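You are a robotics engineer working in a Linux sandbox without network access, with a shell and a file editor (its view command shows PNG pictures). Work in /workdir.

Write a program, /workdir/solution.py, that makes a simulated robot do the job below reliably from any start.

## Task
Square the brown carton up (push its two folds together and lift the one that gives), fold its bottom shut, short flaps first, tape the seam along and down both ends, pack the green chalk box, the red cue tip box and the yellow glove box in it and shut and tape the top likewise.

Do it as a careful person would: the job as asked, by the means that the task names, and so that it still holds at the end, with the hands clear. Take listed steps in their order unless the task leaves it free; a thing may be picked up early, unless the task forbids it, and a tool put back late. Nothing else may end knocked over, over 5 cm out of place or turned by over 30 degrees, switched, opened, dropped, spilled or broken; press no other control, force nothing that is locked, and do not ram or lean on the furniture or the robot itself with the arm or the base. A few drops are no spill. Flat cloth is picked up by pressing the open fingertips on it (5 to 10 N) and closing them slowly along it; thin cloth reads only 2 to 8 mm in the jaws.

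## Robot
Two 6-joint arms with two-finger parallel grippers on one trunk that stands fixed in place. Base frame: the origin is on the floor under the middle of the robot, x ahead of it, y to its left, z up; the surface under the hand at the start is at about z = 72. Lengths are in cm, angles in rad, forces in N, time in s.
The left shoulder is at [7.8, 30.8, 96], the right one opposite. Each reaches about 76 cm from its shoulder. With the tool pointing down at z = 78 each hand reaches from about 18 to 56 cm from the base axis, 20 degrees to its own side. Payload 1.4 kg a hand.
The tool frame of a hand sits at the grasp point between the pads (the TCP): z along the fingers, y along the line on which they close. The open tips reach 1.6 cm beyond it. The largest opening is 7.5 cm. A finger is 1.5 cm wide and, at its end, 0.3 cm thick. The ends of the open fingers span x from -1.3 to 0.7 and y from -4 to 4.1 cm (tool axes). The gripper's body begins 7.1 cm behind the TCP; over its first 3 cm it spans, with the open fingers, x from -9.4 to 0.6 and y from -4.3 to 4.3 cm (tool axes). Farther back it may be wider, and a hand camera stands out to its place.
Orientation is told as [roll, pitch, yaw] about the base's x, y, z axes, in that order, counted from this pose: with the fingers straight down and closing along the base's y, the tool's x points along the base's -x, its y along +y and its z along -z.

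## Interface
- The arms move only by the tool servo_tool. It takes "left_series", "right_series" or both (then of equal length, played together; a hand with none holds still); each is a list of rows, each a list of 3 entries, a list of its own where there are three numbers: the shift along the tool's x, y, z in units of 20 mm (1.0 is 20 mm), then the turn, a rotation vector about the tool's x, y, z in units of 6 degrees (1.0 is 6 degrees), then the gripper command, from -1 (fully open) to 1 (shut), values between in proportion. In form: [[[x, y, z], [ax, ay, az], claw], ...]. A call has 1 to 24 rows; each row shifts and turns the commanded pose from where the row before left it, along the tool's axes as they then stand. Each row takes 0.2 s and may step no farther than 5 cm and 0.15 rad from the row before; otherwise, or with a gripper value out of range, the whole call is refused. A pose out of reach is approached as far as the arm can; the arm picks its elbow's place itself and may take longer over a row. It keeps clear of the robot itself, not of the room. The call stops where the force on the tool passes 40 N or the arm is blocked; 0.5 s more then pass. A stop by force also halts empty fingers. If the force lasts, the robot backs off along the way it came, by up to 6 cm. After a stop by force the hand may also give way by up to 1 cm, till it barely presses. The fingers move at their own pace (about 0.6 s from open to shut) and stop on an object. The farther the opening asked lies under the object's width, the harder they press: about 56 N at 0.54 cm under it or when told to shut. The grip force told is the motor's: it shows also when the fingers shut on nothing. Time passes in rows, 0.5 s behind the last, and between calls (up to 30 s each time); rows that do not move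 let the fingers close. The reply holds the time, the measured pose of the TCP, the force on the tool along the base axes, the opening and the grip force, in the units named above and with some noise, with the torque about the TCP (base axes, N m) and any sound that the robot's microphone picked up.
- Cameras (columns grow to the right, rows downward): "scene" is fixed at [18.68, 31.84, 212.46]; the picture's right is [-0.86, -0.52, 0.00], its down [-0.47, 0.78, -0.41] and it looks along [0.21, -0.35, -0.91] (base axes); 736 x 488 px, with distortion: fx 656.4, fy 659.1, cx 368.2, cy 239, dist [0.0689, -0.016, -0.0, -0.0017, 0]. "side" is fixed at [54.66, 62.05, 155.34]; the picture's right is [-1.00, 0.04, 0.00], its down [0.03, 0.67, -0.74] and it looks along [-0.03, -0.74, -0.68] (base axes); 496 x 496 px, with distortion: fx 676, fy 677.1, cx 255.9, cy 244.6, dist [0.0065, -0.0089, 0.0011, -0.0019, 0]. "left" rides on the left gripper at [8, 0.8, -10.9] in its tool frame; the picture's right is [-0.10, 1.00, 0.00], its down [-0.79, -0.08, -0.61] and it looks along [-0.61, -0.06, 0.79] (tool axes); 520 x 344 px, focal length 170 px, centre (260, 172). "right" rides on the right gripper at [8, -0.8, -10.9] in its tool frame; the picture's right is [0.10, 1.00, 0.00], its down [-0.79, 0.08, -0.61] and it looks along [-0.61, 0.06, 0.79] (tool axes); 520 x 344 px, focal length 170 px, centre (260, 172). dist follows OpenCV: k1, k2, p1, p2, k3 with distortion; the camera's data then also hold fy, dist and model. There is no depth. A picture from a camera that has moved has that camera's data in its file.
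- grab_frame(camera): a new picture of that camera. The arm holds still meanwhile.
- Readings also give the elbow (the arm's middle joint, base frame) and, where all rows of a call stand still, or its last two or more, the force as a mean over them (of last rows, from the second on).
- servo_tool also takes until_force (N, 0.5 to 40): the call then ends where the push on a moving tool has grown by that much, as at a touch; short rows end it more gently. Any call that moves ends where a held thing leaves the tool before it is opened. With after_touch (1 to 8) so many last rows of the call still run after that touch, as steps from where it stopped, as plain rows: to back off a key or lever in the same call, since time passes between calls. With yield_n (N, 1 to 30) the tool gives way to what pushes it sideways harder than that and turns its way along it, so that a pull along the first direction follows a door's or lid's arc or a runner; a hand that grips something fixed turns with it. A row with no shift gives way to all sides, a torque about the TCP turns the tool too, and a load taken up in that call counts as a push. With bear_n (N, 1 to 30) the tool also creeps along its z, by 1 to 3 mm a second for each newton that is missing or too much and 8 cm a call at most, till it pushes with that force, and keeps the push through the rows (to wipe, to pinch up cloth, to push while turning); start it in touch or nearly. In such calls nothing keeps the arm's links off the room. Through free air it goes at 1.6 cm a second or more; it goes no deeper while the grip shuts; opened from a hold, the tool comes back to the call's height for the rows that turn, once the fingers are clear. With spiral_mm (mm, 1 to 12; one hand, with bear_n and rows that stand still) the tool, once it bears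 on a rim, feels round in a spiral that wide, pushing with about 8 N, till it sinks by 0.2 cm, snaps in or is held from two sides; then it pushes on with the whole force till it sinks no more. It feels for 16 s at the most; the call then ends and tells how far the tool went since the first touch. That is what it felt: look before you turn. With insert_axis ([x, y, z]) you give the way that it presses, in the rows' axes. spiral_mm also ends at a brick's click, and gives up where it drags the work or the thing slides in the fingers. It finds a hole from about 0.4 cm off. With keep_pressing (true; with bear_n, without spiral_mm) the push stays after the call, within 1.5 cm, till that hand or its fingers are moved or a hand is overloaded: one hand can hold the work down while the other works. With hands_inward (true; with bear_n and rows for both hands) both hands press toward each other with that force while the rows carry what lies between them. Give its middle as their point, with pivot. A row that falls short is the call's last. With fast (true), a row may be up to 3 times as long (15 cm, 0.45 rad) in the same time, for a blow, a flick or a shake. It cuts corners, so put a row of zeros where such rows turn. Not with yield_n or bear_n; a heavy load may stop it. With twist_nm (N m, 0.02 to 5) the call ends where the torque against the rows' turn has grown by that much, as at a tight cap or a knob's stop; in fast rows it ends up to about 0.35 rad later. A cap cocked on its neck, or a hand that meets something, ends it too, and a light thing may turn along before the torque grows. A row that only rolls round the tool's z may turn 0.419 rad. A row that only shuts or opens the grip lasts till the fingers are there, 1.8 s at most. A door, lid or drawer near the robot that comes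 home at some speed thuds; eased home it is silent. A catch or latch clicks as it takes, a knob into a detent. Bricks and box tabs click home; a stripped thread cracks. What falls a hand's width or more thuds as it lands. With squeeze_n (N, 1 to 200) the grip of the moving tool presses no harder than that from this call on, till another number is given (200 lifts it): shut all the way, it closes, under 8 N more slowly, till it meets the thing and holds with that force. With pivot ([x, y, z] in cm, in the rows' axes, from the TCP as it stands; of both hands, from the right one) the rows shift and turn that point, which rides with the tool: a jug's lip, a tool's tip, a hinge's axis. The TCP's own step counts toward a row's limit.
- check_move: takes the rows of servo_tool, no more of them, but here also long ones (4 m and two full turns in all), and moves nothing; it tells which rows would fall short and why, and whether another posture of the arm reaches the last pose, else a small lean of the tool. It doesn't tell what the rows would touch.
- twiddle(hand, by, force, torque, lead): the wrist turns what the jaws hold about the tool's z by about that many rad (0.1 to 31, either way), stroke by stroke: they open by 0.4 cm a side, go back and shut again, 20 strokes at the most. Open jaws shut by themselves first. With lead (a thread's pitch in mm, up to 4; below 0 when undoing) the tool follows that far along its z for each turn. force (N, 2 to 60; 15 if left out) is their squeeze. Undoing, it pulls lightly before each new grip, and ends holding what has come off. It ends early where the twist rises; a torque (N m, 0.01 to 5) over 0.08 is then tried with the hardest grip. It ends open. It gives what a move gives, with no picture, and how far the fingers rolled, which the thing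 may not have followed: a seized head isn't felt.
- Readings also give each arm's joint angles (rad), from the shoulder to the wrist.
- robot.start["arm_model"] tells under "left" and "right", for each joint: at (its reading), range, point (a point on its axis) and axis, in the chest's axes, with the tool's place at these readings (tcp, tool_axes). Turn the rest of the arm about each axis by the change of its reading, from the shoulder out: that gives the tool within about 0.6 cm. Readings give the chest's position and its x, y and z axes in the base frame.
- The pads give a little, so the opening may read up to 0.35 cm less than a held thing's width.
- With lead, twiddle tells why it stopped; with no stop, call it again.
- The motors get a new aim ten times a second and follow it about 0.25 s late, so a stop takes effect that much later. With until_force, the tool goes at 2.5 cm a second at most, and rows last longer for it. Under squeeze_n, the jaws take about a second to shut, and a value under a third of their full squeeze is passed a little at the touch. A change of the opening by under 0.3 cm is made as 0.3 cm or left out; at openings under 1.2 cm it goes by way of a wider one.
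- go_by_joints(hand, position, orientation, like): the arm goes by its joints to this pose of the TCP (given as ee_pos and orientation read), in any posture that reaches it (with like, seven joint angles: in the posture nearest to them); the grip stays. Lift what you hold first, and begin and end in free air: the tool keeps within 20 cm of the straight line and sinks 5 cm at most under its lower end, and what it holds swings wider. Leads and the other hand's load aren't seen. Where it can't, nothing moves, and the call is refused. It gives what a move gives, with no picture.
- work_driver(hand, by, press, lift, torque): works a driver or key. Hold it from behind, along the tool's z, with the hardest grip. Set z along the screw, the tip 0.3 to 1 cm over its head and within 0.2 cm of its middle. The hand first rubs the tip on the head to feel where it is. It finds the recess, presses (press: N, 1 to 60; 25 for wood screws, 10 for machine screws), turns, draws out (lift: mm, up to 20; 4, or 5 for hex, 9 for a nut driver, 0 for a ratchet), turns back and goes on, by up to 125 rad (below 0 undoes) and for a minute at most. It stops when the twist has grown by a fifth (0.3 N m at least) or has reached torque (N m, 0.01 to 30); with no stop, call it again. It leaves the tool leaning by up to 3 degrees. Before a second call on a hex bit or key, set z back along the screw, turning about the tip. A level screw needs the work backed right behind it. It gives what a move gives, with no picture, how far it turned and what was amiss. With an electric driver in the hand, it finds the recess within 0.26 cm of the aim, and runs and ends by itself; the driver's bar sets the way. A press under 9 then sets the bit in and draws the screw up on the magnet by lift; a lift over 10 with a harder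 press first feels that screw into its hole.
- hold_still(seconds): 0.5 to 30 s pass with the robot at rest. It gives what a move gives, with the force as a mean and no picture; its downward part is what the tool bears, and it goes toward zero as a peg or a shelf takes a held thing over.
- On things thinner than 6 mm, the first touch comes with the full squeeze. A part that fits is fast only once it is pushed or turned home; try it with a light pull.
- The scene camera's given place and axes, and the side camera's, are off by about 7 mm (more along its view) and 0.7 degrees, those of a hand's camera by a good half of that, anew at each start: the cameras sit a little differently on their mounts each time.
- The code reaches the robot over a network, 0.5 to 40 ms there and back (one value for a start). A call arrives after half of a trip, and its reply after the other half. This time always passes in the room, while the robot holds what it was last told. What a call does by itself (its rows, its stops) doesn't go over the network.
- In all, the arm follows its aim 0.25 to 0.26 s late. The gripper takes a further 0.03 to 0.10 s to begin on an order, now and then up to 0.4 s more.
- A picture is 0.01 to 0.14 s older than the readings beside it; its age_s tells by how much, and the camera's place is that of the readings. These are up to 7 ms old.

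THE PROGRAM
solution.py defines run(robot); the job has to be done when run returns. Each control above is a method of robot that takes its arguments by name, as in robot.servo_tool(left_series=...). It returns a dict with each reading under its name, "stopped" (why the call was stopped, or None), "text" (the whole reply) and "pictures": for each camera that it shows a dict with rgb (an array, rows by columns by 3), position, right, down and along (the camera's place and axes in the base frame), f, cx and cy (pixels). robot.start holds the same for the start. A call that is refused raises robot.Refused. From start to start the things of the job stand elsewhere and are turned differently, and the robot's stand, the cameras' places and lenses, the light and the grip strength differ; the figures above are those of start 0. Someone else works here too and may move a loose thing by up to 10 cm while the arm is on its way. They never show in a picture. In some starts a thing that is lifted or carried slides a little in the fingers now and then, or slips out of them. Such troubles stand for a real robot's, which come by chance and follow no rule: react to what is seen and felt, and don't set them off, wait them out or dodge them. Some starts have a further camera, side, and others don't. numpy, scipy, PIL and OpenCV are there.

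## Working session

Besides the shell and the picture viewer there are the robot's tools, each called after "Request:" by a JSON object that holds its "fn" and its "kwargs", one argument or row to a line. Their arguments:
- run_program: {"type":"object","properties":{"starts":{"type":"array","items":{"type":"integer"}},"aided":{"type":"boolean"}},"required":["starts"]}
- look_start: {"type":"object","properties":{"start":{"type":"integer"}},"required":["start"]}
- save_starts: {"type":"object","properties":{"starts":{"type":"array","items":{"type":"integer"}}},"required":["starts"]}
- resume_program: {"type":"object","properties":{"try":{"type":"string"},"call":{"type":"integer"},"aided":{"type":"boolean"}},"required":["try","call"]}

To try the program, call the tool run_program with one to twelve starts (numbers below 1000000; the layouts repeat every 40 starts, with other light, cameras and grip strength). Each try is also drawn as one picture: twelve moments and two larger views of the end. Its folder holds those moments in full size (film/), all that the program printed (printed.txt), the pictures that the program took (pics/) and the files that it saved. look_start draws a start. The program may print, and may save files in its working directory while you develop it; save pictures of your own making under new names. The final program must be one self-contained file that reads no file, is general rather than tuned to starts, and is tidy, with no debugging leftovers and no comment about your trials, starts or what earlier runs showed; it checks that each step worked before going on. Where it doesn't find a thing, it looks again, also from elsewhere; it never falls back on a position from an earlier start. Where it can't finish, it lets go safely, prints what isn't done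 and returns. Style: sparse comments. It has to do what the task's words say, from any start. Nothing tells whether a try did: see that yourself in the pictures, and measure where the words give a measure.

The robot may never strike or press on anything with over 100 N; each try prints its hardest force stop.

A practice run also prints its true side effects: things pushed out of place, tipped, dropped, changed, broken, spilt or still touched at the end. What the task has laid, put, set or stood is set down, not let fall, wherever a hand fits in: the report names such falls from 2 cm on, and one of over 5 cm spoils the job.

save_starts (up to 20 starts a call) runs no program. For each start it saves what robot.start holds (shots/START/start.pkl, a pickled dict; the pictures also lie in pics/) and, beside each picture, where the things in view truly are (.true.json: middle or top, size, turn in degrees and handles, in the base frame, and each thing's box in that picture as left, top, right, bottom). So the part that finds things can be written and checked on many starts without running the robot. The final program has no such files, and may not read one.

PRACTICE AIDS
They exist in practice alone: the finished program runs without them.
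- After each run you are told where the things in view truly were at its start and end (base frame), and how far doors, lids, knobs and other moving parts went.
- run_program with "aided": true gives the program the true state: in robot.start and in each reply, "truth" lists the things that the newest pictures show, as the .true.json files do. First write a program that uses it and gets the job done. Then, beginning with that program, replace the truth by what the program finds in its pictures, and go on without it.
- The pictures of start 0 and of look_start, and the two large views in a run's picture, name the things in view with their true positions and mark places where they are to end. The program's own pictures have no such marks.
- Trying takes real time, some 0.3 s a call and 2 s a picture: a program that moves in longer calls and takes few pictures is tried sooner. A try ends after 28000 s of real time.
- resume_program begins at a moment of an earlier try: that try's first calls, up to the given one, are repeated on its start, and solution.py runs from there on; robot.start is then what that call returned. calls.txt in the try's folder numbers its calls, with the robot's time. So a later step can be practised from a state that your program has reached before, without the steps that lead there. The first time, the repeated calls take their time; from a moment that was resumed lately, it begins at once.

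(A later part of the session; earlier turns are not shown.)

Request:
{"fn": "run_program", "kwargs": {
  "starts": [374,375,376,377,378,379,380,381,386,413]
}}

```text
start 374: the program ran to its end; ended at 2109 s after 1139 calls; force stops 0; side effects: none; picture: runs/138_start374/film.png
truly, at the start (base frame, cm): brown carton middle [37.5, -13.4, 72.2], turned -143.0 degrees; green chalk box middle [41.9, 12.6, 73.4], turned 80.0 degrees; brown carton inside top [34.8, -9.8, 79.8], turned -143.0 degrees; red cue tip box middle [59.5, -14.0, 73.5], turned -167.0 degrees; yellow glove box middle [53.7, 6.5, 73.7], turned 69.0 degrees; brown carton back wall middle [25.6, -22.4, 73.1], turned to 178.0 degrees (shut 90.0, open 0.0); brown carton back top flap middle [31.0, -29.5, 73.1], turned to 0.0 degrees (shut 90.0, open 0.0); brown carton front top flap middle [42.9, -20.4, 72.2], turned to 0.0 degrees (shut 90.0, open 0.0); brown carton left wall middle [40.3, -11.2, 72.8], turned to 2.0 degrees (shut 90.0, open 0.0); brown carton left top flap middle [45.5, -18.0, 72.8], turned to 0.0 degrees (shut 90.0, open 0.0); brown carton back bottom flap middle [20.2, -15.4, 73.1], turned to 0.0 degrees (shut 90.0, open 0.0); carton leaflet middle [43.7, -42.6, 85.3], turned -143.0 degrees; brown carton front bottom flap middle [32.2, -6.3, 72.2], turned to 0.0 degrees (shut 90.0, open 0.0); brown carton left bottom flap middle [35.2, -4.5, 72.8], turned to 0.0 degrees (shut 90.0, open 0.0); red tape gun middle [5.7, -36.5, 74.9], turned -60.0 degrees
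truly, at the end (base frame, cm): brown carton middle [38.1, -11.6, 77.2], turned 141.0 degrees; green chalk box middle [46.8, -4.4, 74.1], turned -37.0 degrees; brown carton inside top [42.9, -5.6, 72.8], turned 141.0 degrees; red cue tip box middle [43.3, -9.8, 74.2], turned 142.0 degrees; yellow glove box middle [42.6, -4.6, 77.1], turned 56.0 degrees; carton leaflet middle [43.9, -43.1, 85.3], turned -142.0 degrees; brown carton right top flap middle [37.0, -0.7, 81.9], turned to 90.8 degrees (shut 90.0, open 0.0); brown carton front top flap middle [40.5, -8.6, 82.3], turned to 90.3 degrees (shut 90.0, open 0.0); brown carton back top flap middle [44.8, -2.2, 82.3], turned to 90.3 degrees (shut 90.0, open 0.0); brown carton right wall middle [33.9, 1.6, 77.2], turned to 87.5 degrees (shut 90.0, open 0.0); brown carton left top flap middle [48.3, -10.1, 81.9], turned to 90.0 degrees (shut 90.0, open 0.0); brown carton back wall middle [47.2, 0.8, 77.2], turned to 92.5 degrees (shut 90.0, open 0.0); brown carton left wall middle [51.4, -12.4, 77.2], turned to 87.5 degrees (shut 90.0, open 0.0); red tape gun middle [7.0, -37.5, 74.9], turned -72.0 degrees; brown carton front bottom flap middle [40.5, -8.6, 72.2], turned to 90.0 degrees (shut 90.0, open 0.0); brown carton back bottom flap middle [44.8, -2.2, 72.2], turned to 90.0 degrees (shut 90.0, open 0.0)
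truly, parts that move: brown carton back wall turns from 90 (shut) to 0 (open) degrees: 178 at the start, 45 to 178 on the way, 92.5 at the end; brown carton back top flap turns from 90 (shut) to 0 (open) degrees: 0 at the start, 0 to 90.3 on the way, 90.3 at the end; brown carton front top flap turns from 90 (shut) to 0 (open) degrees: 0 at the start, -0.1 to 90.3 on the way, 90.3 at the end; brown carton left wall turns from 90 (shut) to 0 (open) degrees: 2 at the start, 2 to 135 on the way, 87.5 at the end; brown carton left top flap turns from 90 (shut) to 0 (open) degrees: 0 at the start, 0 to 144 on the way, 90 at the end; brown carton back bottom flap turns from 90 (shut) to 0 (open) degrees: 0 at the start, -0.7 to 90.3 on the way, 90 at the end; brown carton front bottom flap turns from 90 (shut) to 0 (open) degrees: 0 at the start, -4.8 to 90.3 on the way, 90 at the end; brown carton left bottom flap turns from 90 (shut) to 0 (open) degrees: 0 at the start, -1.2 to 152.4 on the way, 89.7 at the end
Trouble: the arms have no room for it
Trouble: the arms have no room for it
Trouble: the arms have no room for it
Trouble: the arms have no room for it
Trouble: the arms have no room for it
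Trouble: the arms have no room for it
Trouble: the arms have no room for it
Trouble: the arms have no room for it
Trouble: the arms have no room for it
Trouble: a finger has come down on the gun
Trouble: a finger has come down on the gun
Trouble: the arms have no room for it
The carton is packed and taped.

start 375: the program ran to its end; ended at 1546 s after 842 calls; force stops 1, the hardest at 40 N; side effects: none; picture: runs/138_start375/film.png
truly, at the start (base frame, cm): brown carton middle [33.0, -19.6, 72.2], turned -162.0 degrees; green chalk box middle [43.5, 7.2, 73.4], turned -164.0 degrees; brown carton inside top [31.6, -15.4, 79.8], turned -162.0 degrees; red cue tip box middle [66.3, -3.0, 73.5], turned 131.0 degrees; yellow glove box middle [51.8, -5.7, 73.7], turned 8.0 degrees; brown carton left top flap middle [39.0, -26.5, 72.8], turned to 0.0 degrees (shut 90.0, open 0.0); brown carton front top flap middle [35.8, -28.0, 72.2], turned to 0.0 degrees (shut 90.0, open 0.0); brown carton left wall middle [36.3, -18.5, 72.8], turned to 2.0 degrees (shut 90.0, open 0.0); brown carton left bottom flap middle [33.6, -10.4, 72.8], turned to 0.0 degrees (shut 90.0, open 0.0); brown carton front bottom flap middle [30.2, -11.2, 72.2], turned to 0.0 degrees (shut 90.0, open 0.0); brown carton back top flap middle [21.6, -32.8, 73.1], turned to 0.0 degrees (shut 90.0, open 0.0); brown carton back wall middle [18.8, -24.3, 73.1], turned to 178.0 degrees (shut 90.0, open 0.0); carton leaflet middle [56.5, -49.7, 85.3], turned -133.0 degrees; brown carton back bottom flap middle [16.0, -15.9, 73.1], turned to 0.0 degrees (shut 90.0, open 0.0); red tape gun middle [19.1, -46.4, 74.9], turned -40.0 degrees
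truly, at the end (base frame, cm): brown carton middle [36.3, -12.3, 77.2], turned 136.0 degrees; green chalk box middle [45.1, -5.4, 74.0], turned 142.0 degrees; brown carton inside top [41.6, -6.8, 72.8], turned 136.0 degrees; red cue tip box middle [41.5, -10.9, 74.2], turned 141.0 degrees; yellow glove box middle [41.6, -6.4, 77.2], turned 47.0 degrees; brown carton right top flap middle [36.2, -1.4, 81.7], turned to 93.4 degrees (shut 90.0, open 0.0); brown carton front top flap middle [39.0, -9.6, 82.3], turned to 90.3 degrees (shut 90.0, open 0.0); brown carton right wall middle [33.3, 1.2, 77.2], turned to 87.4 degrees (shut 90.0, open 0.0); brown carton left top flap middle [46.6, -11.8, 81.9], turned to 90.4 degrees (shut 90.0, open 0.0); brown carton back top flap middle [43.8, -3.6, 82.3], turned to 90.4 degrees (shut 90.0, open 0.0); red tape gun middle [19.3, -45.9, 74.9], turned -49.0 degrees; brown carton back wall middle [46.5, -0.8, 77.2], turned to 92.6 degrees (shut 90.0, open 0.0); brown carton left wall middle [49.5, -14.3, 77.2], turned to 87.4 degrees (shut 90.0, open 0.0); carton leaflet middle [56.5, -49.7, 85.3], turned -133.0 degrees; brown carton front bottom flap middle [39.0, -9.6, 72.2], turned to 90.0 degrees (shut 90.0, open 0.0); brown carton left bottom flap middle [46.6, -11.8, 72.5], turned to 89.7 degrees (shut 90.0, open 0.0)
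truly, parts that move: brown carton left top flap turns from 90 (shut) to 0 (open) degrees: 0 at the start, 0 to 144.1 on the way, 90.4 at the end; brown carton front top flap turns from 90 (shut) to 0 (open) degrees: 0 at the start, 0 to 90.3 on the way, 90.3 at the end; brown carton left wall turns from 90 (shut) to 0 (open) degrees: 2 at the start, 2 to 135 on the way, 87.4 at the end; brown carton left bottom flap turns from 90 (shut) to 0 (open) degrees: 0 at the start, -2 to 155.9 on the way, 89.7 at the end; brown carton front bottom flap turns from 90 (shut) to 0 (open) degrees: 0 at the start, -2.4 to 90.4 on the way, 90 at the end; brown carton back top flap turns from 90 (shut) to 0 (open) degrees: 0 at the start, 0 to 90.4 on the way, 90.4 at the end; brown carton back wall turns from 90 (shut) to 0 (open) degrees: 178 at the start, 45 to 178 on the way, 92.6 at the end; brown carton back bottom flap turns from 90 (shut) to 0 (open) degrees: 0 at the start, -1.3 to 90.5 on the way, 90 at the end
Trouble: stopped in row 9 (left hand): the force on the tool passed its limit at 40 N (the readings are from after the stop); the commanded pose is now the measured one
Trouble: the fingertip has missed the box
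Trouble: the fingertip has missed the box
The carton is packed and taped.

start 376: the program ran to its end; ended at 1448 s after 787 calls; force stops 0; side effects: none; picture: runs/138_start376/film.png
truly, at the start (base frame, cm): brown carton middle [43.7, -22.2, 72.2], turned -166.0 degrees; green chalk box middle [60.1, 5.7, 73.4], turned 137.0 degrees; brown carton inside top [42.7, -17.9, 79.8], turned -166.0 degrees; red cue tip box middle [55.8, -2.8, 73.5], turned -72.0 degrees; yellow glove box middle [44.1, 0.2, 73.7], turned 39.0 degrees; brown carton back wall middle [29.2, -25.8, 73.1], turned to 178.0 degrees (shut 90.0, open 0.0); brown carton back bottom flap middle [27.1, -17.2, 73.1], turned to 0.0 degrees (shut 90.0, open 0.0); brown carton right bottom flap middle [23.8, -18.4, 72.4], turned to -0.0 degrees (shut 90.0, open 0.0); brown carton back top flap middle [31.3, -34.5, 73.1], turned to 0.0 degrees (shut 90.0, open 0.0); brown carton front bottom flap middle [41.6, -13.6, 72.2], turned to 0.0 degrees (shut 90.0, open 0.0); brown carton left wall middle [47.2, -21.4, 72.8], turned to 2.0 degrees (shut 90.0, open 0.0); brown carton left bottom flap middle [45.1, -13.1, 72.8], turned to 0.0 degrees (shut 90.0, open 0.0); brown carton front top flap middle [45.9, -30.9, 72.2], turned to 0.0 degrees (shut 90.0, open 0.0); brown carton left top flap middle [49.2, -29.6, 72.8], turned to 0.0 degrees (shut 90.0, open 0.0); red tape gun middle [14.8, -44.2, 74.9], turned -40.0 degrees
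truly, at the end (base frame, cm): brown carton middle [36.6, -12.7, 77.2], turned 136.0 degrees; green chalk box middle [45.5, -6.0, 74.0], turned 140.0 degrees; brown carton inside top [42.0, -7.2, 72.8], turned 136.0 degrees; red cue tip box middle [42.7, -11.9, 74.2], turned -44.0 degrees; yellow glove box middle [42.3, -6.9, 77.1], turned -130.0 degrees; brown carton right top flap middle [36.6, -1.8, 81.8], turned to 91.2 degrees (shut 90.0, open 0.0); brown carton front top flap middle [39.3, -9.9, 82.3], turned to 90.3 degrees (shut 90.0, open 0.0); brown carton left top flap middle [47.0, -12.2, 81.9], turned to 90.0 degrees (shut 90.0, open 0.0); brown carton right wall middle [33.8, 0.8, 77.2], turned to 87.9 degrees (shut 90.0, open 0.0); brown carton back top flap middle [44.3, -4.0, 82.3], turned to 90.2 degrees (shut 90.0, open 0.0); red tape gun middle [15.3, -44.0, 74.9], turned -44.0 degrees; brown carton back wall middle [47.0, -1.3, 77.2], turned to 92.1 degrees (shut 90.0, open 0.0); brown carton left wall middle [49.8, -14.8, 77.2], turned to 87.9 degrees (shut 90.0, open 0.0); brown carton front bottom flap middle [39.3, -9.9, 72.2], turned to 90.0 degrees (shut 90.0, open 0.0); brown carton left bottom flap middle [47.0, -12.2, 72.5], turned to 89.7 degrees (shut 90.0, open 0.0); brown carton back bottom flap middle [44.3, -4.0, 72.2], turned to 90.0 degrees (shut 90.0, open 0.0)
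truly, parts that move: brown carton back wall turns from 90 (shut) to 0 (open) degrees: 178 at the start, 45 to 178 on the way, 92.1 at the end; brown carton back bottom flap turns from 90 (shut) to 0 (open) degrees: 0 at the start, -1.3 to 90.3 on the way, 90 at the end; brown carton right bottom flap turns from 90 (shut) to 0 (open) degrees: -0 at the start, -0 to 151.1 on the way, 89.7 at the end; brown carton back top flap turns from 90 (shut) to 0 (open) degrees: 0 at the start, -0.2 to 90.3 on the way, 90.2 at the end; brown carton front bottom flap turns from 90 (shut) to 0 (open) degrees: 0 at the start, -2 to 90.3 on the way, 90 at the end; brown carton left wall turns from 90 (shut) to 0 (open) degrees: 2 at the start, 2 to 135 on the way, 87.9 at the end; brown carton left bottom flap turns from 90 (shut) to 0 (open) degrees: 0 at the start, -1.7 to 149.4 on the way, 89.7 at the end; brown carton front top flap turns from 90 (shut) to 0 (open) degrees: 0 at the start, -0.4 to 90.3 on the way, 90.3 at the end
The carton is packed and taped.

start 377: the program ran to its end; ended at 1469 s after 806 calls; force stops 0; side effects: none; picture: runs/138_start377/film.png
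truly, at the start (base frame, cm): brown carton middle [37.5, -12.5, 72.2], turned -155.0 degrees; green chalk box middle [45.1, 15.3, 73.4], turned -106.0 degrees; brown carton inside top [35.6, -8.4, 79.8], turned -155.0 degrees; red cue tip box middle [63.5, 4.7, 73.5], turned -38.0 degrees; yellow glove box middle [55.9, -3.1, 73.7], turned 106.0 degrees; brown carton front top flap middle [41.3, -20.5, 72.2], turned to 0.0 degrees (shut 90.0, open 0.0); brown carton left top flap middle [44.3, -18.7, 72.8], turned to 0.0 degrees (shut 90.0, open 0.0); brown carton left wall middle [40.7, -11.0, 72.8], turned to 2.0 degrees (shut 90.0, open 0.0); brown carton back top flap middle [27.7, -26.9, 73.1], turned to 0.0 degrees (shut 90.0, open 0.0); brown carton back wall middle [23.9, -18.8, 73.1], turned to 178.0 degrees (shut 90.0, open 0.0); brown carton front bottom flap middle [33.8, -4.4, 72.2], turned to 0.0 degrees (shut 90.0, open 0.0); brown carton left bottom flap middle [37.1, -3.3, 72.8], turned to 0.0 degrees (shut 90.0, open 0.0); brown carton back bottom flap middle [20.2, -10.8, 73.1], turned to 0.0 degrees (shut 90.0, open 0.0); red tape gun middle [19.0, -38.1, 74.9], turned -36.0 degrees; carton leaflet middle [52.6, -44.4, 85.3], turned -133.0 degrees
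truly, at the end (base frame, cm): brown carton middle [51.8, 0.8, 77.2], turned -40.0 degrees; green chalk box middle [51.7, -5.1, 74.1], turned 140.0 degrees; brown carton inside top [46.9, -5.1, 72.8], turned -40.0 degrees; red cue tip box middle [48.4, -9.8, 74.2], turned -41.0 degrees; yellow glove box middle [43.5, -4.0, 75.9], turned -130.0 degrees; brown carton left top flap middle [41.5, -0.4, 81.8], turned to 92.1 degrees (shut 90.0, open 0.0); red tape gun middle [18.6, -37.0, 74.9], turned -49.0 degrees; carton leaflet middle [52.6, -44.4, 85.3], turned -133.0 degrees; brown carton left wall middle [38.5, 1.9, 77.2], turned to 88.0 degrees (shut 90.0, open 0.0); brown carton front top flap middle [49.3, -2.1, 82.3], turned to 90.3 degrees (shut 90.0, open 0.0); brown carton back top flap middle [44.8, -8.4, 82.3], turned to 90.3 degrees (shut 90.0, open 0.0); brown carton back wall middle [42.3, -11.3, 77.2], turned to 92.0 degrees (shut 90.0, open 0.0); brown carton right top flap middle [52.7, -10.0, 81.9], turned to 90.1 degrees (shut 90.0, open 0.0); brown carton left bottom flap middle [41.5, -0.4, 72.5], turned to 89.7 degrees (shut 90.0, open 0.0); brown carton right wall middle [55.7, -12.4, 77.2], turned to 88.0 degrees (shut 90.0, open 0.0); brown carton back bottom flap middle [44.8, -8.4, 72.2], turned to 90.0 degrees (shut 90.0, open 0.0)
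truly, parts that move: brown carton front top flap turns from 90 (shut) to 0 (open) degrees: 0 at the start, -0.1 to 90.3 on the way, 90.3 at the end; brown carton left top flap turns from 90 (shut) to 0 (open) degrees: 0 at the start, -1.7 to 154.1 on the way, 92.1 at the end; brown carton left wall turns from 90 (shut) to 0 (open) degrees: 2 at the start, 2 to 135 on the way, 88 at the end; brown carton back top flap turns from 90 (shut) to 0 (open) degrees: 0 at the start, -1.8 to 90.3 on the way, 90.3 at the end; brown carton back wall turns from 90 (shut) to 0 (open) degrees: 178 at the start, 45 to 178 on the way, 92 at the end; brown carton front bottom flap turns from 90 (shut) to 0 (open) degrees: 0 at the start, -1.5 to 90.4 on the way, 90 at the end; brown carton left bottom flap turns from 90 (shut) to 0 (open) degrees: 0 at the start, 0 to 156.8 on the way, 89.7 at the end; brown carton back bottom flap turns from 90 (shut) to 0 (open) degrees: 0 at the start, -2.5 to 90.3 on the way, 90 at the end
Trouble: stopped in row 5 (left hand): the held thing left the tool; the commanded pose is now the measured one
Trouble: stopped in row 5 (left hand): the held thing left the tool; the commanded pose is now the measured one
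Trouble: the gun has slid in the fingers
The carton is packed and taped.

start 378: the program ran to its end; ended at 1216 s after 675 calls; force stops 0; side effects: none; picture: runs/138_start378/film.png
truly, at the start (base frame, cm): brown carton middle [43.5, -7.3, 72.2], turned -125.0 degrees; green chalk box middle [55.6, 15.7, 73.4], turned -153.0 degrees; brown carton inside top [39.8, -4.7, 79.8], turned -125.0 degrees; red cue tip box middle [60.4, 3.9, 73.5], turned 172.0 degrees; yellow glove box middle [72.4, -11.6, 73.7], turned 124.0 degrees; brown carton back bottom flap middle [27.5, -14.4, 73.1], turned to 0.0 degrees (shut 90.0, open 0.0); brown carton back wall middle [34.8, -19.5, 73.1], turned to 178.0 degrees (shut 90.0, open 0.0); brown carton front bottom flap middle [36.2, -2.2, 72.2], turned to 0.0 degrees (shut 90.0, open 0.0); brown carton left bottom flap middle [38.6, 0.5, 72.8], turned to 0.0 degrees (shut 90.0, open 0.0); brown carton back top flap middle [42.0, -24.7, 73.1], turned to 0.0 degrees (shut 90.0, open 0.0); brown carton left wall middle [45.5, -4.4, 72.8], turned to 2.0 degrees (shut 90.0, open 0.0); brown carton front top flap middle [50.7, -12.5, 72.2], turned to 0.0 degrees (shut 90.0, open 0.0); brown carton left top flap middle [52.4, -9.4, 72.8], turned to 0.0 degrees (shut 90.0, open 0.0); red tape gun middle [30.4, -40.3, 74.9], turned -64.0 degrees
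truly, at the end (base frame, cm): brown carton middle [35.8, -11.9, 77.2], turned 135.0 degrees; green chalk box middle [44.8, -5.3, 74.0], turned 140.0 degrees; brown carton inside top [41.2, -6.5, 72.8], turned 135.0 degrees; red cue tip box middle [41.6, -11.2, 74.2], turned 137.0 degrees; yellow glove box middle [41.2, -5.8, 77.1], turned -135.0 degrees; brown carton right top flap middle [35.9, -1.0, 81.9], turned to 90.1 degrees (shut 90.0, open 0.0); red tape gun middle [31.1, -40.4, 74.9], turned -64.0 degrees; brown carton front top flap middle [38.5, -9.2, 82.3], turned to 90.3 degrees (shut 90.0, open 0.0); brown carton right wall middle [33.1, 1.6, 77.2], turned to 87.8 degrees (shut 90.0, open 0.0); brown carton back top flap middle [43.6, -3.4, 82.3], turned to 90.3 degrees (shut 90.0, open 0.0); brown carton left top flap middle [46.1, -11.6, 81.9], turned to 90.0 degrees (shut 90.0, open 0.0); brown carton back wall middle [46.3, -0.7, 77.2], turned to 92.2 degrees (shut 90.0, open 0.0); brown carton left wall middle [48.9, -14.2, 77.2], turned to 87.8 degrees (shut 90.0, open 0.0); brown carton front bottom flap middle [38.5, -9.2, 72.2], turned to 90.0 degrees (shut 90.0, open 0.0); brown carton left bottom flap middle [46.1, -11.6, 72.5], turned to 89.7 degrees (shut 90.0, open 0.0); brown carton back bottom flap middle [43.6, -3.4, 72.2], turned to 90.0 degrees (shut 90.0, open 0.0)
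truly, parts that move: brown carton back bottom flap turns from 90 (shut) to 0 (open) degrees: 0 at the start, -0.9 to 90.5 on the way, 90 at the end; brown carton back wall turns from 90 (shut) to 0 (open) degrees: 178 at the start, 45 to 178 on the way, 92.2 at the end; brown carton front bottom flap turns from 90 (shut) to 0 (open) degrees: 0 at the start, 0 to 90.4 on the way, 90 at the end; brown carton left bottom flap turns from 90 (shut) to 0 (open) degrees: 0 at the start, -1.7 to 157.8 on the way, 89.7 at the end; brown carton back top flap turns from 90 (shut) to 0 (open) degrees: 0 at the start, 0 to 90.3 on the way, 90.3 at the end; brown carton left wall turns from 90 (shut) to 0 (open) degrees: 2 at the start, 2 to 135 on the way, 87.8 at the end; brown carton front top flap turns from 90 (shut) to 0 (open) degrees: 0 at the start, -3.2 to 90.3 on the way, 90.3 at the end; brown carton left top flap turns from 90 (shut) to 0 (open) degrees: 0 at the start, -0.1 to 144.1 on the way, 90 at the end
Trouble: the folds do not give
The carton is packed and taped.

start 379: the program ran to its end; ended at 1310 s after 725 calls; force stops 0; side effects: none; picture: runs/138_start379/film.png
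truly, at the start (base frame, cm): brown carton middle [41.2, -9.9, 72.2], turned -129.0 degrees; green chalk box middle [41.0, 13.1, 73.4], turned -118.0 degrees; brown carton inside top [37.7, -7.1, 79.8], turned -129.0 degrees; red cue tip box middle [55.1, 8.0, 73.5], turned -158.0 degrees; yellow glove box middle [61.6, -0.1, 73.7], turned 37.0 degrees; brown carton back wall middle [31.8, -21.6, 73.1], turned to 178.0 degrees (shut 90.0, open 0.0); brown carton left wall middle [43.4, -7.1, 72.8], turned to 2.0 degrees (shut 90.0, open 0.0); brown carton front bottom flap middle [34.3, -4.3, 72.2], turned to 0.0 degrees (shut 90.0, open 0.0); brown carton back bottom flap middle [24.9, -16.0, 73.1], turned to 0.0 degrees (shut 90.0, open 0.0); brown carton left bottom flap middle [36.8, -1.8, 72.8], turned to 0.0 degrees (shut 90.0, open 0.0); brown carton front top flap middle [48.1, -15.4, 72.2], turned to 0.0 degrees (shut 90.0, open 0.0); brown carton back top flap middle [38.8, -27.1, 73.1], turned to 0.0 degrees (shut 90.0, open 0.0); brown carton left top flap middle [50.0, -12.4, 72.8], turned to 0.0 degrees (shut 90.0, open 0.0); brown carton right bottom flap middle [23.0, -19.0, 72.4], turned to -0.0 degrees (shut 90.0, open 0.0); carton leaflet middle [55.8, -34.2, 85.3], turned -126.0 degrees; red tape gun middle [13.7, -40.5, 74.9], turned -53.0 degrees
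truly, at the end (base frame, cm): brown carton middle [37.5, -12.4, 77.2], turned 141.0 degrees; green chalk box middle [46.7, -5.8, 74.1], turned -38.0 degrees; brown carton inside top [42.3, -6.4, 72.8], turned 141.0 degrees; red cue tip box middle [43.2, -11.1, 74.2], turned 141.0 degrees; yellow glove box middle [42.0, -6.6, 77.1], turned 49.0 degrees; brown carton right top flap middle [36.4, -1.7, 81.7], turned to 93.7 degrees (shut 90.0, open 0.0); brown carton front top flap middle [39.9, -9.4, 82.3], turned to 90.3 degrees (shut 90.0, open 0.0); brown carton back top flap middle [44.5, -3.2, 82.3], turned to 90.3 degrees (shut 90.0, open 0.0); brown carton right wall middle [33.4, 0.6, 77.2], turned to 88.9 degrees (shut 90.0, open 0.0); red tape gun middle [13.9, -41.2, 74.9], turned -56.0 degrees; carton leaflet middle [55.9, -34.3, 85.3], turned -126.0 degrees; brown carton left top flap middle [47.9, -11.0, 81.9], turned to 90.3 degrees (shut 90.0, open 0.0); brown carton back wall middle [46.9, -0.2, 77.2], turned to 91.1 degrees (shut 90.0, open 0.0); brown carton right bottom flap middle [36.5, -1.7, 72.5], turned to 89.7 degrees (shut 90.0, open 0.0); brown carton left wall middle [50.9, -13.3, 77.2], turned to 88.9 degrees (shut 90.0, open 0.0); brown carton front bottom flap middle [39.9, -9.4, 72.2], turned to 90.0 degrees (shut 90.0, open 0.0)
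truly, parts that move: brown carton back wall turns from 90 (shut) to 0 (open) degrees: 178 at the start, 45 to 178 on the way, 91.1 at the end; brown carton left wall turns from 90 (shut) to 0 (open) degrees: 2 at the start, 2 to 135 on the way, 88.9 at the end; brown carton front bottom flap turns from 90 (shut) to 0 (open) degrees: 0 at the start, -7.5 to 90.4 on the way, 90 at the end; brown carton back bottom flap turns from 90 (shut) to 0 (open) degrees: 0 at the start, -1.3 to 90.3 on the way, 90 at the end; brown carton left bottom flap turns from 90 (shut) to 0 (open) degrees: 0 at the start, -0.9 to 153.9 on the way, 89.7 at the end; brown carton front top flap turns from 90 (shut) to 0 (open) degrees: 0 at the start, 0 to 90.3 on the way, 90.3 at the end; brown carton back top flap turns from 90 (shut) to 0 (open) degrees: 0 at the start, -0.2 to 90.4 on the way, 90.3 at the end; brown carton left top flap turns from 90 (shut) to 0 (open) degrees: 0 at the start, -0.1 to 144.1 on the way, 90.3 at the end
Trouble: the arms have no room for it
The carton is packed and taped.

start 380: the program ran to its end; ended at 1349 s after 752 calls; force stops 0; side effects: none; picture: runs/138_start380/film.png
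truly, at the start (base frame, cm): brown carton middle [46.3, -10.2, 72.2], turned -137.0 degrees; green chalk box middle [42.4, 17.4, 73.4], turned 162.0 degrees; brown carton inside top [43.3, -6.9, 79.8], turned -137.0 degrees; red cue tip box middle [57.1, 14.2, 73.5], turned 115.0 degrees; yellow glove box middle [62.9, 0.1, 73.7], turned -20.0 degrees; brown carton back wall middle [35.4, -20.5, 73.1], turned to 178.0 degrees (shut 90.0, open 0.0); brown carton back bottom flap middle [29.3, -14.0, 73.1], turned to 0.0 degrees (shut 90.0, open 0.0); brown carton right bottom flap middle [27.0, -16.7, 72.4], turned to -0.0 degrees (shut 90.0, open 0.0); brown carton back top flap middle [41.5, -26.9, 73.1], turned to 0.0 degrees (shut 90.0, open 0.0); brown carton front bottom flap middle [40.2, -3.7, 72.2], turned to 0.0 degrees (shut 90.0, open 0.0); brown carton left wall middle [48.9, -7.8, 72.8], turned to 2.0 degrees (shut 90.0, open 0.0); brown carton left bottom flap middle [43.0, -1.6, 72.8], turned to 0.0 degrees (shut 90.0, open 0.0); brown carton front top flap middle [52.4, -16.6, 72.2], turned to 0.0 degrees (shut 90.0, open 0.0); brown carton left top flap middle [54.7, -13.9, 72.8], turned to 0.0 degrees (shut 90.0, open 0.0); carton leaflet middle [65.3, -29.5, 85.3], turned -142.0 degrees; red tape gun middle [11.9, -34.1, 74.9], turned -51.0 degrees
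truly, at the end (base frame, cm): brown carton middle [37.8, -12.0, 77.2], turned 140.0 degrees; green chalk box middle [46.3, -4.7, 74.0], turned 148.0 degrees; brown carton inside top [42.7, -6.1, 72.8], turned 140.0 degrees; red cue tip box middle [43.3, -10.5, 74.2], turned 143.0 degrees; yellow glove box middle [42.4, -5.8, 77.1], turned -127.0 degrees; brown carton right top flap middle [36.9, -1.1, 81.9], turned to 90.9 degrees (shut 90.0, open 0.0); brown carton front top flap middle [40.3, -9.1, 82.3], turned to 90.3 degrees (shut 90.0, open 0.0); brown carton back top flap middle [44.8, -2.8, 82.3], turned to 90.3 degrees (shut 90.0, open 0.0); brown carton right wall middle [33.9, 1.2, 77.2], turned to 87.8 degrees (shut 90.0, open 0.0); red tape gun middle [14.4, -35.8, 74.9], turned -54.0 degrees; brown carton left top flap middle [48.1, -10.7, 81.9], turned to 90.1 degrees (shut 90.0, open 0.0); brown carton back wall middle [47.2, 0.2, 77.2], turned to 92.2 degrees (shut 90.0, open 0.0); brown carton left wall middle [51.1, -13.1, 77.2], turned to 87.8 degrees (shut 90.0, open 0.0); brown carton front bottom flap middle [40.3, -9.1, 72.2], turned to 90.0 degrees (shut 90.0, open 0.0); brown carton back bottom flap middle [44.8, -2.8, 72.2], turned to 90.0 degrees (shut 90.0, open 0.0); carton leaflet middle [65.6, -29.5, 85.3], turned -142.0 degrees
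truly, parts that move: brown carton back wall turns from 90 (shut) to 0 (open) degrees: 178 at the start, 45 to 178 on the way, 92.2 at the end; brown carton back bottom flap turns from 90 (shut) to 0 (open) degrees: 0 at the start, -0.6 to 90.5 on the way, 90 at the end; brown carton right bottom flap turns from 90 (shut) to 0 (open) degrees: -0 at the start, -0 to 160 on the way, 92.7 at the end; brown carton back top flap turns from 90 (shut) to 0 (open) degrees: 0 at the start, -0.7 to 90.3 on the way, 90.3 at the end; brown carton front bottom flap turns from 90 (shut) to 0 (open) degrees: 0 at the start, 0 to 90.4 on the way, 90 at the end; brown carton left wall turns from 90 (shut) to 0 (open) degrees: 2 at the start, 2 to 135 on the way, 87.8 at the end; brown carton left bottom flap turns from 90 (shut) to 0 (open) degrees: 0 at the start, -2.1 to 158.1 on the way, 89.7 at the end; brown carton front top flap turns from 90 (shut) to 0 (open) degrees: 0 at the start, -2.9 to 90.3 on the way, 90.3 at the end
The carton is packed and taped.

start 381: the program crashed; ended at 88 s after 54 calls; force stops 0; side effects: none; picture: runs/138_start381/film.png
truly, at the start (base frame, cm): brown carton middle [50.2, -11.1, 72.2], turned -124.0 degrees; green chalk box middle [56.6, 16.3, 73.4], turned 26.0 degrees; brown carton inside top [46.5, -8.6, 79.8], turned -124.0 degrees; red cue tip box middle [61.1, 6.6, 73.5], turned 34.0 degrees; yellow glove box middle [72.7, -0.4, 73.7], turned 77.0 degrees; brown carton back bottom flap middle [34.4, -18.5, 73.1], turned to 0.0 degrees (shut 90.0, open 0.0); brown carton right bottom flap middle [32.7, -21.6, 72.4], turned to -0.0 degrees (shut 90.0, open 0.0); brown carton left bottom flap middle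 [45.1, -3.4, 72.8], turned to 0.0 degrees (shut 90.0, open 0.0); brown carton back wall middle [41.7, -23.5, 73.1], turned to 178.0 degrees (shut 90.0, open 0.0); brown carton front bottom flap middle [42.8, -6.1, 72.2], turned to 0.0 degrees (shut 90.0, open 0.0); brown carton left wall middle [52.1, -8.2, 72.8], turned to 2.0 degrees (shut 90.0, open 0.0); red tape gun middle [17.9, -35.7, 74.9], turned -41.0 degrees; brown carton back top flap middle [49.1, -28.5, 73.1], turned to 0.0 degrees (shut 90.0, open 0.0); brown carton front top flap middle [57.5, -16.1, 72.2], turned to 0.0 degrees (shut 90.0, open 0.0); brown carton left top flap middle [59.2, -13.0, 72.8], turned to 0.0 degrees (shut 90.0, open 0.0)
truly, at the end (base frame, cm): brown carton middle [50.2, -11.1, 72.2], turned -124.0 degrees; green chalk box middle [56.6, 16.3, 73.4], turned 26.0 degrees; brown carton inside top [46.5, -8.6, 79.8], turned -124.0 degrees; red cue tip box middle [61.1, 6.6, 73.5], turned 34.0 degrees; yellow glove box middle [72.7, -0.4, 73.7], turned 77.0 degrees; red tape gun middle [17.9, -35.7, 74.9], turned -41.0 degrees; brown carton right wall middle [39.8, -26.4, 72.4], turned to 2.0 degrees (shut 90.0, open 0.0); brown carton back wall middle [41.7, -23.5, 73.1], turned to 178.0 degrees (shut 90.0, open 0.0); brown carton back bottom flap middle [34.4, -18.5, 73.1], turned to 0.0 degrees (shut 90.0, open 0.0); brown carton right top flap middle [46.8, -31.2, 72.4], turned to -0.0 degrees (shut 90.0, open 0.0); brown carton back top flap middle [49.1, -28.5, 73.1], turned to 0.0 degrees (shut 90.0, open 0.0); brown carton left bottom flap middle [45.1, -3.4, 72.8], turned to 0.0 degrees (shut 90.0, open 0.0); brown carton front bottom flap middle [42.8, -6.1, 72.2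], turned to 0.0 degrees (shut 90.0, open 0.0); brown carton front top flap middle [57.5, -16.1, 72.2], turned to 0.0 degrees (shut 90.0, open 0.0); brown carton left wall middle [52.1, -8.2, 72.8], turned to 2.0 degrees (shut 90.0, open 0.0)
truly, parts that move: brown carton back bottom flap turns from 90 (shut) to 0 (open) degrees: 0 at the start, 0 to 0 on the way, 0 at the end; brown carton right bottom flap turns from 90 (shut) to 0 (open) degrees: -0 at the start, -0 to -0 on the way, -0 at the end; brown carton left bottom flap turns from 90 (shut) to 0 (open) degrees: 0 at the start, 0 to 0 on the way, 0 at the end; brown carton back wall turns from 90 (shut) to 0 (open) degrees: 178 at the start, 178 to 178 on the way, 178 at the end; brown carton front bottom flap turns from 90 (shut) to 0 (open) degrees: 0 at the start, 0 to 0 on the way, 0 at the end; brown carton left wall turns from 90 (shut) to 0 (open) degrees: 2 at the start, 2 to 2 on the way, 2 at the end; brown carton back top flap turns from 90 (shut) to 0 (open) degrees: 0 at the start, 0 to 0 on the way, 0 at the end; brown carton front top flap turns from 90 (shut) to 0 (open) degrees: 0 at the start, 0 to 0 on the way, 0 at the end
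  return _methods._mean(a, axis=axis, dtype=dtype,
  ret = um.true_divide(
Traceback (most recent call last):
  File "solution.py", line 2710, in run
    step()
    ~~~~^^
  File "solution.py", line 2690, in begin
    self.bench.survey()
    ~~~~~~~~~~~~~~~~~^^
  File "solution.py", line 1990, in survey
    self.find(thing, sights, table & where)
    ~~~~~~~~~^^^^^^^^^^^^^^^^^^^^^^^^^^^^^^
  File "solution.py", line 2026, in find
    if self.look(thing, 2.5) > 2:
       ~~~~~~~~~^^^^^^^^^^^^
  File "solution.py", line 2111, in look
    self.watch(h, thing, variant=variant, ends=ends)
    ~~~~~~~~~~^^^^^^^^^^^^^^^^^^^^^^^^^^^^^^^^^^^^^^
  File "solution.py", line 2100, in watch
    best = (1.5 * worth(spare) - options.cost + .15 * np.minimum(aside, thing.across)).argmax()
ValueError: attempt to get argmax of an empty sequence

start 386: the program ran to its end; ended at 1413 s after 750 calls; force stops 0; side effects: none; picture: runs/138_start386/film.png
truly, at the start (base frame, cm): brown carton middle [37.1, -4.6, 72.2], turned -145.0 degrees; green chalk box middle [47.6, 19.8, 73.4], turned -143.0 degrees; brown carton inside top [34.5, -0.9, 79.8], turned -145.0 degrees; red cue tip box middle [50.6, 11.2, 73.5], turned 54.0 degrees; yellow glove box middle [58.7, 6.7, 73.7], turned -150.0 degrees; brown carton back wall middle [24.8, -13.2, 73.1], turned to 178.0 degrees (shut 90.0, open 0.0); brown carton back top flap middle [29.9, -20.5, 73.1], turned to 0.0 degrees (shut 90.0, open 0.0); brown carton back bottom flap middle [19.7, -5.9, 73.1], turned to 0.0 degrees (shut 90.0, open 0.0); brown carton front top flap middle [42.2, -11.9, 72.2], turned to 0.0 degrees (shut 90.0, open 0.0); brown carton left wall middle [40.0, -2.6, 72.8], turned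 to 2.0 degrees (shut 90.0, open 0.0); brown carton left top flap middle [44.8, -9.6, 72.8], turned to 0.0 degrees (shut 90.0, open 0.0); brown carton left bottom flap middle [35.1, 4.4, 72.8], turned to 0.0 degrees (shut 90.0, open 0.0); brown carton front bottom flap middle [32.0, 2.7, 72.2], turned to 0.0 degrees (shut 90.0, open 0.0); red tape gun middle [18.1, -38.8, 74.9], turned -57.0 degrees; carton leaflet middle [61.0, -33.9, 85.3], turned -132.0 degrees
truly, at the end (base frame, cm): brown carton middle [37.3, -11.8, 77.2], turned 137.0 degrees; green chalk box middle [46.3, -5.0, 74.0], turned 144.0 degrees; brown carton inside top [42.6, -6.2, 72.8], turned 137.0 degrees; red cue tip box middle [43.4, -10.4, 74.2], turned -41.0 degrees; yellow glove box middle [41.8, -5.8, 77.1], turned 47.0 degrees; brown carton right top flap middle [37.1, -0.9, 81.8], turned to 92.5 degrees (shut 90.0, open 0.0); red tape gun middle [18.7, -39.1, 74.9], turned -60.0 degrees; brown carton right wall middle [34.2, 1.6, 77.2], turned to 87.8 degrees (shut 90.0, open 0.0); brown carton front top flap middle [39.9, -9.0, 82.3], turned to 90.3 degrees (shut 90.0, open 0.0); brown carton back top flap middle [44.8, -3.0, 82.3], turned to 90.3 degrees (shut 90.0, open 0.0); brown carton left top flap middle [47.7, -11.2, 81.9], turned to 90.0 degrees (shut 90.0, open 0.0); brown carton back wall middle [47.4, -0.2, 77.2], turned to 92.2 degrees (shut 90.0, open 0.0); brown carton right bottom flap middle [37.1, -0.9, 72.8], turned to 93.1 degrees (shut 90.0, open 0.0); brown carton left wall middle [50.5, -13.7, 77.2], turned to 87.8 degrees (shut 90.0, open 0.0); carton leaflet middle [61.0, -33.9, 85.3], turned -132.0 degrees; brown carton front bottom flap middle [39.9, -9.0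, 72.2], turned to 90.0 degrees (shut 90.0, open 0.0)
truly, parts that move: brown carton back wall turns from 90 (shut) to 0 (open) degrees: 178 at the start, 45 to 178 on the way, 92.2 at the end; brown carton back top flap turns from 90 (shut) to 0 (open) degrees: 0 at the start, 0 to 90.3 on the way, 90.3 at the end; brown carton back bottom flap turns from 90 (shut) to 0 (open) degrees: 0 at the start, -0.3 to 90.5 on the way, 90 at the end; brown carton front top flap turns from 90 (shut) to 0 (open) degrees: 0 at the start, -2 to 90.3 on the way, 90.3 at the end; brown carton left wall turns from 90 (shut) to 0 (open) degrees: 2 at the start, 2 to 135 on the way, 87.8 at the end; brown carton left top flap turns from 90 (shut) to 0 (open) degrees: 0 at the start, 0 to 144.1 on the way, 90 at the end; brown carton left bottom flap turns from 90 (shut) to 0 (open) degrees: 0 at the start, -2.1 to 158.3 on the way, 89.7 at the end; brown carton front bottom flap turns from 90 (shut) to 0 (open) degrees: 0 at the start, 0 to 90.4 on the way, 90 at the end
The carton is packed and taped.

start 413: the program ran to its end; ended at 1373 s after 755 calls; force stops 0; side effects: none; picture: runs/138_start413/film.png
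truly, at the start (base frame, cm): green chalk box middle [44.5, 18.3, 73.4], turned 23.0 degrees; brown carton inside top [34.0, 2.2, 79.8], turned -145.0 degrees; red cue tip box middle [66.0, 6.2, 73.5], turned 132.0 degrees; yellow glove box middle [56.1, 4.8, 73.7], turned 129.0 degrees; brown carton left bottom flap middle [34.6, 7.5, 72.8], turned to 0.0 degrees (shut 90.0, open 0.0); brown carton front bottom flap middle [31.5, 5.8, 72.2], turned to 0.0 degrees (shut 90.0, open 0.0); brown carton left wall middle [39.5, 0.5, 72.8], turned to 2.0 degrees (shut 90.0, open 0.0); brown carton back top flap middle [29.3, -17.4, 73.1], turned to 0.0 degrees (shut 90.0, open 0.0); brown carton back wall middle [24.3, -10.1, 73.1], turned to 178.0 degrees (shut 90.0, open 0.0); brown carton front top flap middle [41.6, -8.8, 72.2], turned to 0.0 degrees (shut 90.0, open 0.0); brown carton back bottom flap middle [19.2, -2.8, 73.1], turned to 0.0 degrees (shut 90.0, open 0.0); brown carton left top flap middle [44.3, -6.5, 72.8], turned to 0.0 degrees (shut 90.0, open 0.0); red tape gun middle [10.9, -32.0, 74.9], turned -23.0 degrees; carton leaflet middle [50.0, -39.2, 85.3], turned -136.0 degrees
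truly, at the end (base frame, cm): brown carton middle [47.2, -0.6, 77.2], turned -45.0 degrees; green chalk box middle [46.0, -5.0, 74.0], turned -37.0 degrees; brown carton inside top [41.8, -6.1, 72.8], turned -45.0 degrees; red cue tip box middle [43.2, -10.9, 74.2], turned 138.0 degrees; yellow glove box middle [42.2, -5.4, 77.1], turned 53.0 degrees; carton leaflet middle [50.0, -39.2, 85.3], turned -136.0 degrees; brown carton left top flap middle [36.8, -1.0, 81.6], turned to 94.2 degrees (shut 90.0, open 0.0); brown carton back top flap middle [39.5, -9.2, 82.3], turned to 90.3 degrees (shut 90.0, open 0.0); brown carton left wall middle [34.0, 1.6, 77.2], turned to 87.9 degrees (shut 90.0, open 0.0); red tape gun middle [12.9, -32.1, 74.9], turned -25.0 degrees; brown carton front top flap middle [44.5, -3.3, 82.3], turned to 90.3 degrees (shut 90.0, open 0.0); brown carton back wall middle [36.8, -11.9, 77.2], turned to 92.1 degrees (shut 90.0, open 0.0); brown carton right top flap middle [47.1, -11.5, 81.9], turned to 90.3 degrees (shut 90.0, open 0.0); brown carton right wall middle [49.9, -14.1, 77.2], turned to 87.9 degrees (shut 90.0, open 0.0); brown carton left bottom flap middle [36.8, -1.0, 72.5], turned to 89.7 degrees (shut 90.0, open 0.0); brown carton back bottom flap middle [39.5, -9.2, 72.2], turned to 90.0 degrees (shut 90.0, open 0.0)
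truly, parts that move: brown carton left bottom flap turns from 90 (shut) to 0 (open) degrees: 0 at the start, 0 to 151.8 on the way, 89.7 at the end; brown carton front bottom flap turns from 90 (shut) to 0 (open) degrees: 0 at the start, -1.2 to 90.4 on the way, 90 at the end; brown carton left wall turns from 90 (shut) to 0 (open) degrees: 2 at the start, 2 to 135 on the way, 87.9 at the end; brown carton back top flap turns from 90 (shut) to 0 (open) degrees: 0 at the start, -8.2 to 90.3 on the way, 90.3 at the end; brown carton back wall turns from 90 (shut) to 0 (open) degrees: 178 at the start, 45 to 178 on the way, 92.1 at the end; brown carton front top flap turns from 90 (shut) to 0 (open) degrees: 0 at the start, -0.2 to 90.4 on the way, 90.3 at the end; brown carton back bottom flap turns from 90 (shut) to 0 (open) degrees: 0 at the start, -1.9 to 90.3 on the way, 90 at the end; brown carton left top flap turns from 90 (shut) to 0 (open) degrees: 0 at the start, -2.2 to 157 on the way, 94.2 at the end
The carton is packed and taped.
```

```bash
cd /workdir
sed -n 73,90p src/g_bench.py; sed -n 104,150p src/g_bench.py; grep -n "\.mean(\|np.mean\|np.median" src/c_see.py src/d_fit.py | cut -c1-170
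```

```text
    def survey(self):
        views = self.tour()
        points = self.eyes.calibrate(views)
        for camera in (*HANDS, 'scene'):
            plain = np.vstack([cv2.remap(view.rgb, np.float32(view.project(GRID[25:55, 50:90])), None, 1).reshape(-1, 3)
                               for view in views if view.camera == camera]).astype(float)
            self.white[camera] = np.median(plain[(plain.min(1) > 70) & (plain.max(1) < 1.3 * plain.min(1))], 0)
        sights = [Sight(view, self.white[view.camera]) for view in views]
        self.corner, away = table_corner(sights)
        self.furnish(away, leaflet(points))
        back, along = np.moveaxis(self.inside(GRID), -1, 0)
        table = (back > 0) & (back < 42) & (along > 0)
        for thing, where in ((self.carton, along < 60), *((box, along < 35) for box in self.boxes),
                             (self.gun, (along > 45) & (GRID[..., 1] < -20) & (GRID[..., 0] > 7))):
            self.find(thing, sights, table & where)
            self.loose.append(thing)
        self.fence()

    def search(self, thing, sights, where):
        blocks = self.blocks(thing)[1:]
        votes = np.where(where, heat(sights, thing.paint, thing.height, blocks), np.float32(-1))
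        plain, keen = peak(votes, thing.across), peak(np.maximum(votes, 0), thing.across)
        return max((self.search_at(thing, sights, at, blocks) for at in [plain, keen][:1 + (norm(plain - keen) > 5)]),
                   key=lambda found: found.score)

    def search_at(self, thing, sights, at, blocks):
        sights = sorted(sights, key=lambda sight: -sight.shows(at + thing.height * Z, thing.across / 2))[:6]
        tries = [fit(sights, thing.shape, [*(at - thing.ahead * heading(yaw))[:2], yaw, *thing.x[3:]],
                     thing.roaming * vec(*thing.spread), blocks, 10) for yaw in thing.x[2] + vec(*thing.turns)]
        return fit(sights, thing.shape, max(tries, key=lambda found: found.score).x, thing.spread, blocks)

    def find(self, thing, sights, where):
        found = self.search(thing, sights, where)
        if found.fill > thing.least and found.seen > 1.5:
            thing.x = found.x
        else:
            thing.x[:2] = found.x[:2]
            if self.look(thing, 2.5) > 2:
                self.look(thing, 2.5)

    def behold(self):
        self.sights = [Sight(self.eyes.shoot(camera), self.white[camera]) for camera in (*HANDS, 'scene')]
        return self.sights

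    def glance(self, thing, doubt=1, around=False, earlier=()):
        """Find a thing anew from where the hands are; gives how far off it was, or None if it is not seen well."""
        sights = [*earlier, *self.behold()]
        found = fit(sights, thing.shape, thing.x, doubt * vec(*thing.spread), self.blocks(thing)[1:])
        if around and (found.fill < thing.least + .15 or thing.gap(found.x) > 3):
            other = self.search(thing, sights, norm(GRID - thing.at - thing.ahead * thing.axes[:, 0], axis=-1) < 16)
            found = other if other.score > found.score + 3 else found
        if around and isinstance(thing, Box):
            other = fit(sights, thing.tipped().shape, found.x, 1.5 * vec(*thing.spread), self.blocks(thing)[1:])
            if other.score > 1.08 * found.score > 0:
                thing.size, found = thing.tipped().size, other
        trusted = (1.2, 3, np.inf)[around + int(found.seen > 1.2)]
        if found.fill < thing.least or found.seen < .5 or thing.gap(found.x) > trusted:
            return None
        off, thing.x = thing.gap(found.x), found.x
        return off

    def slip(self):
        """How far the roller of the held gun is from where it should be, in the gun's axes."""
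        def shape(x):
            Q = axes @ spin(1, x[:, 3] * DEG)
src/d_fit.py:34:        self.level /= np.percentile(plain, 75) if len(plain) > 200 else white.mean()
src/d_fit.py:101:    middle, layers = np.mean([polygons[0].mean((0, 1)) for polygons in first.values()], 0), []
src/d_fit.py:122:        step, mean = best - mean, best.mean(0)
src/d_fit.py:184:    middle = (np.median(face @ away - .58 * (face[:, 2] - TABLE)) * away + TABLE * Z
```

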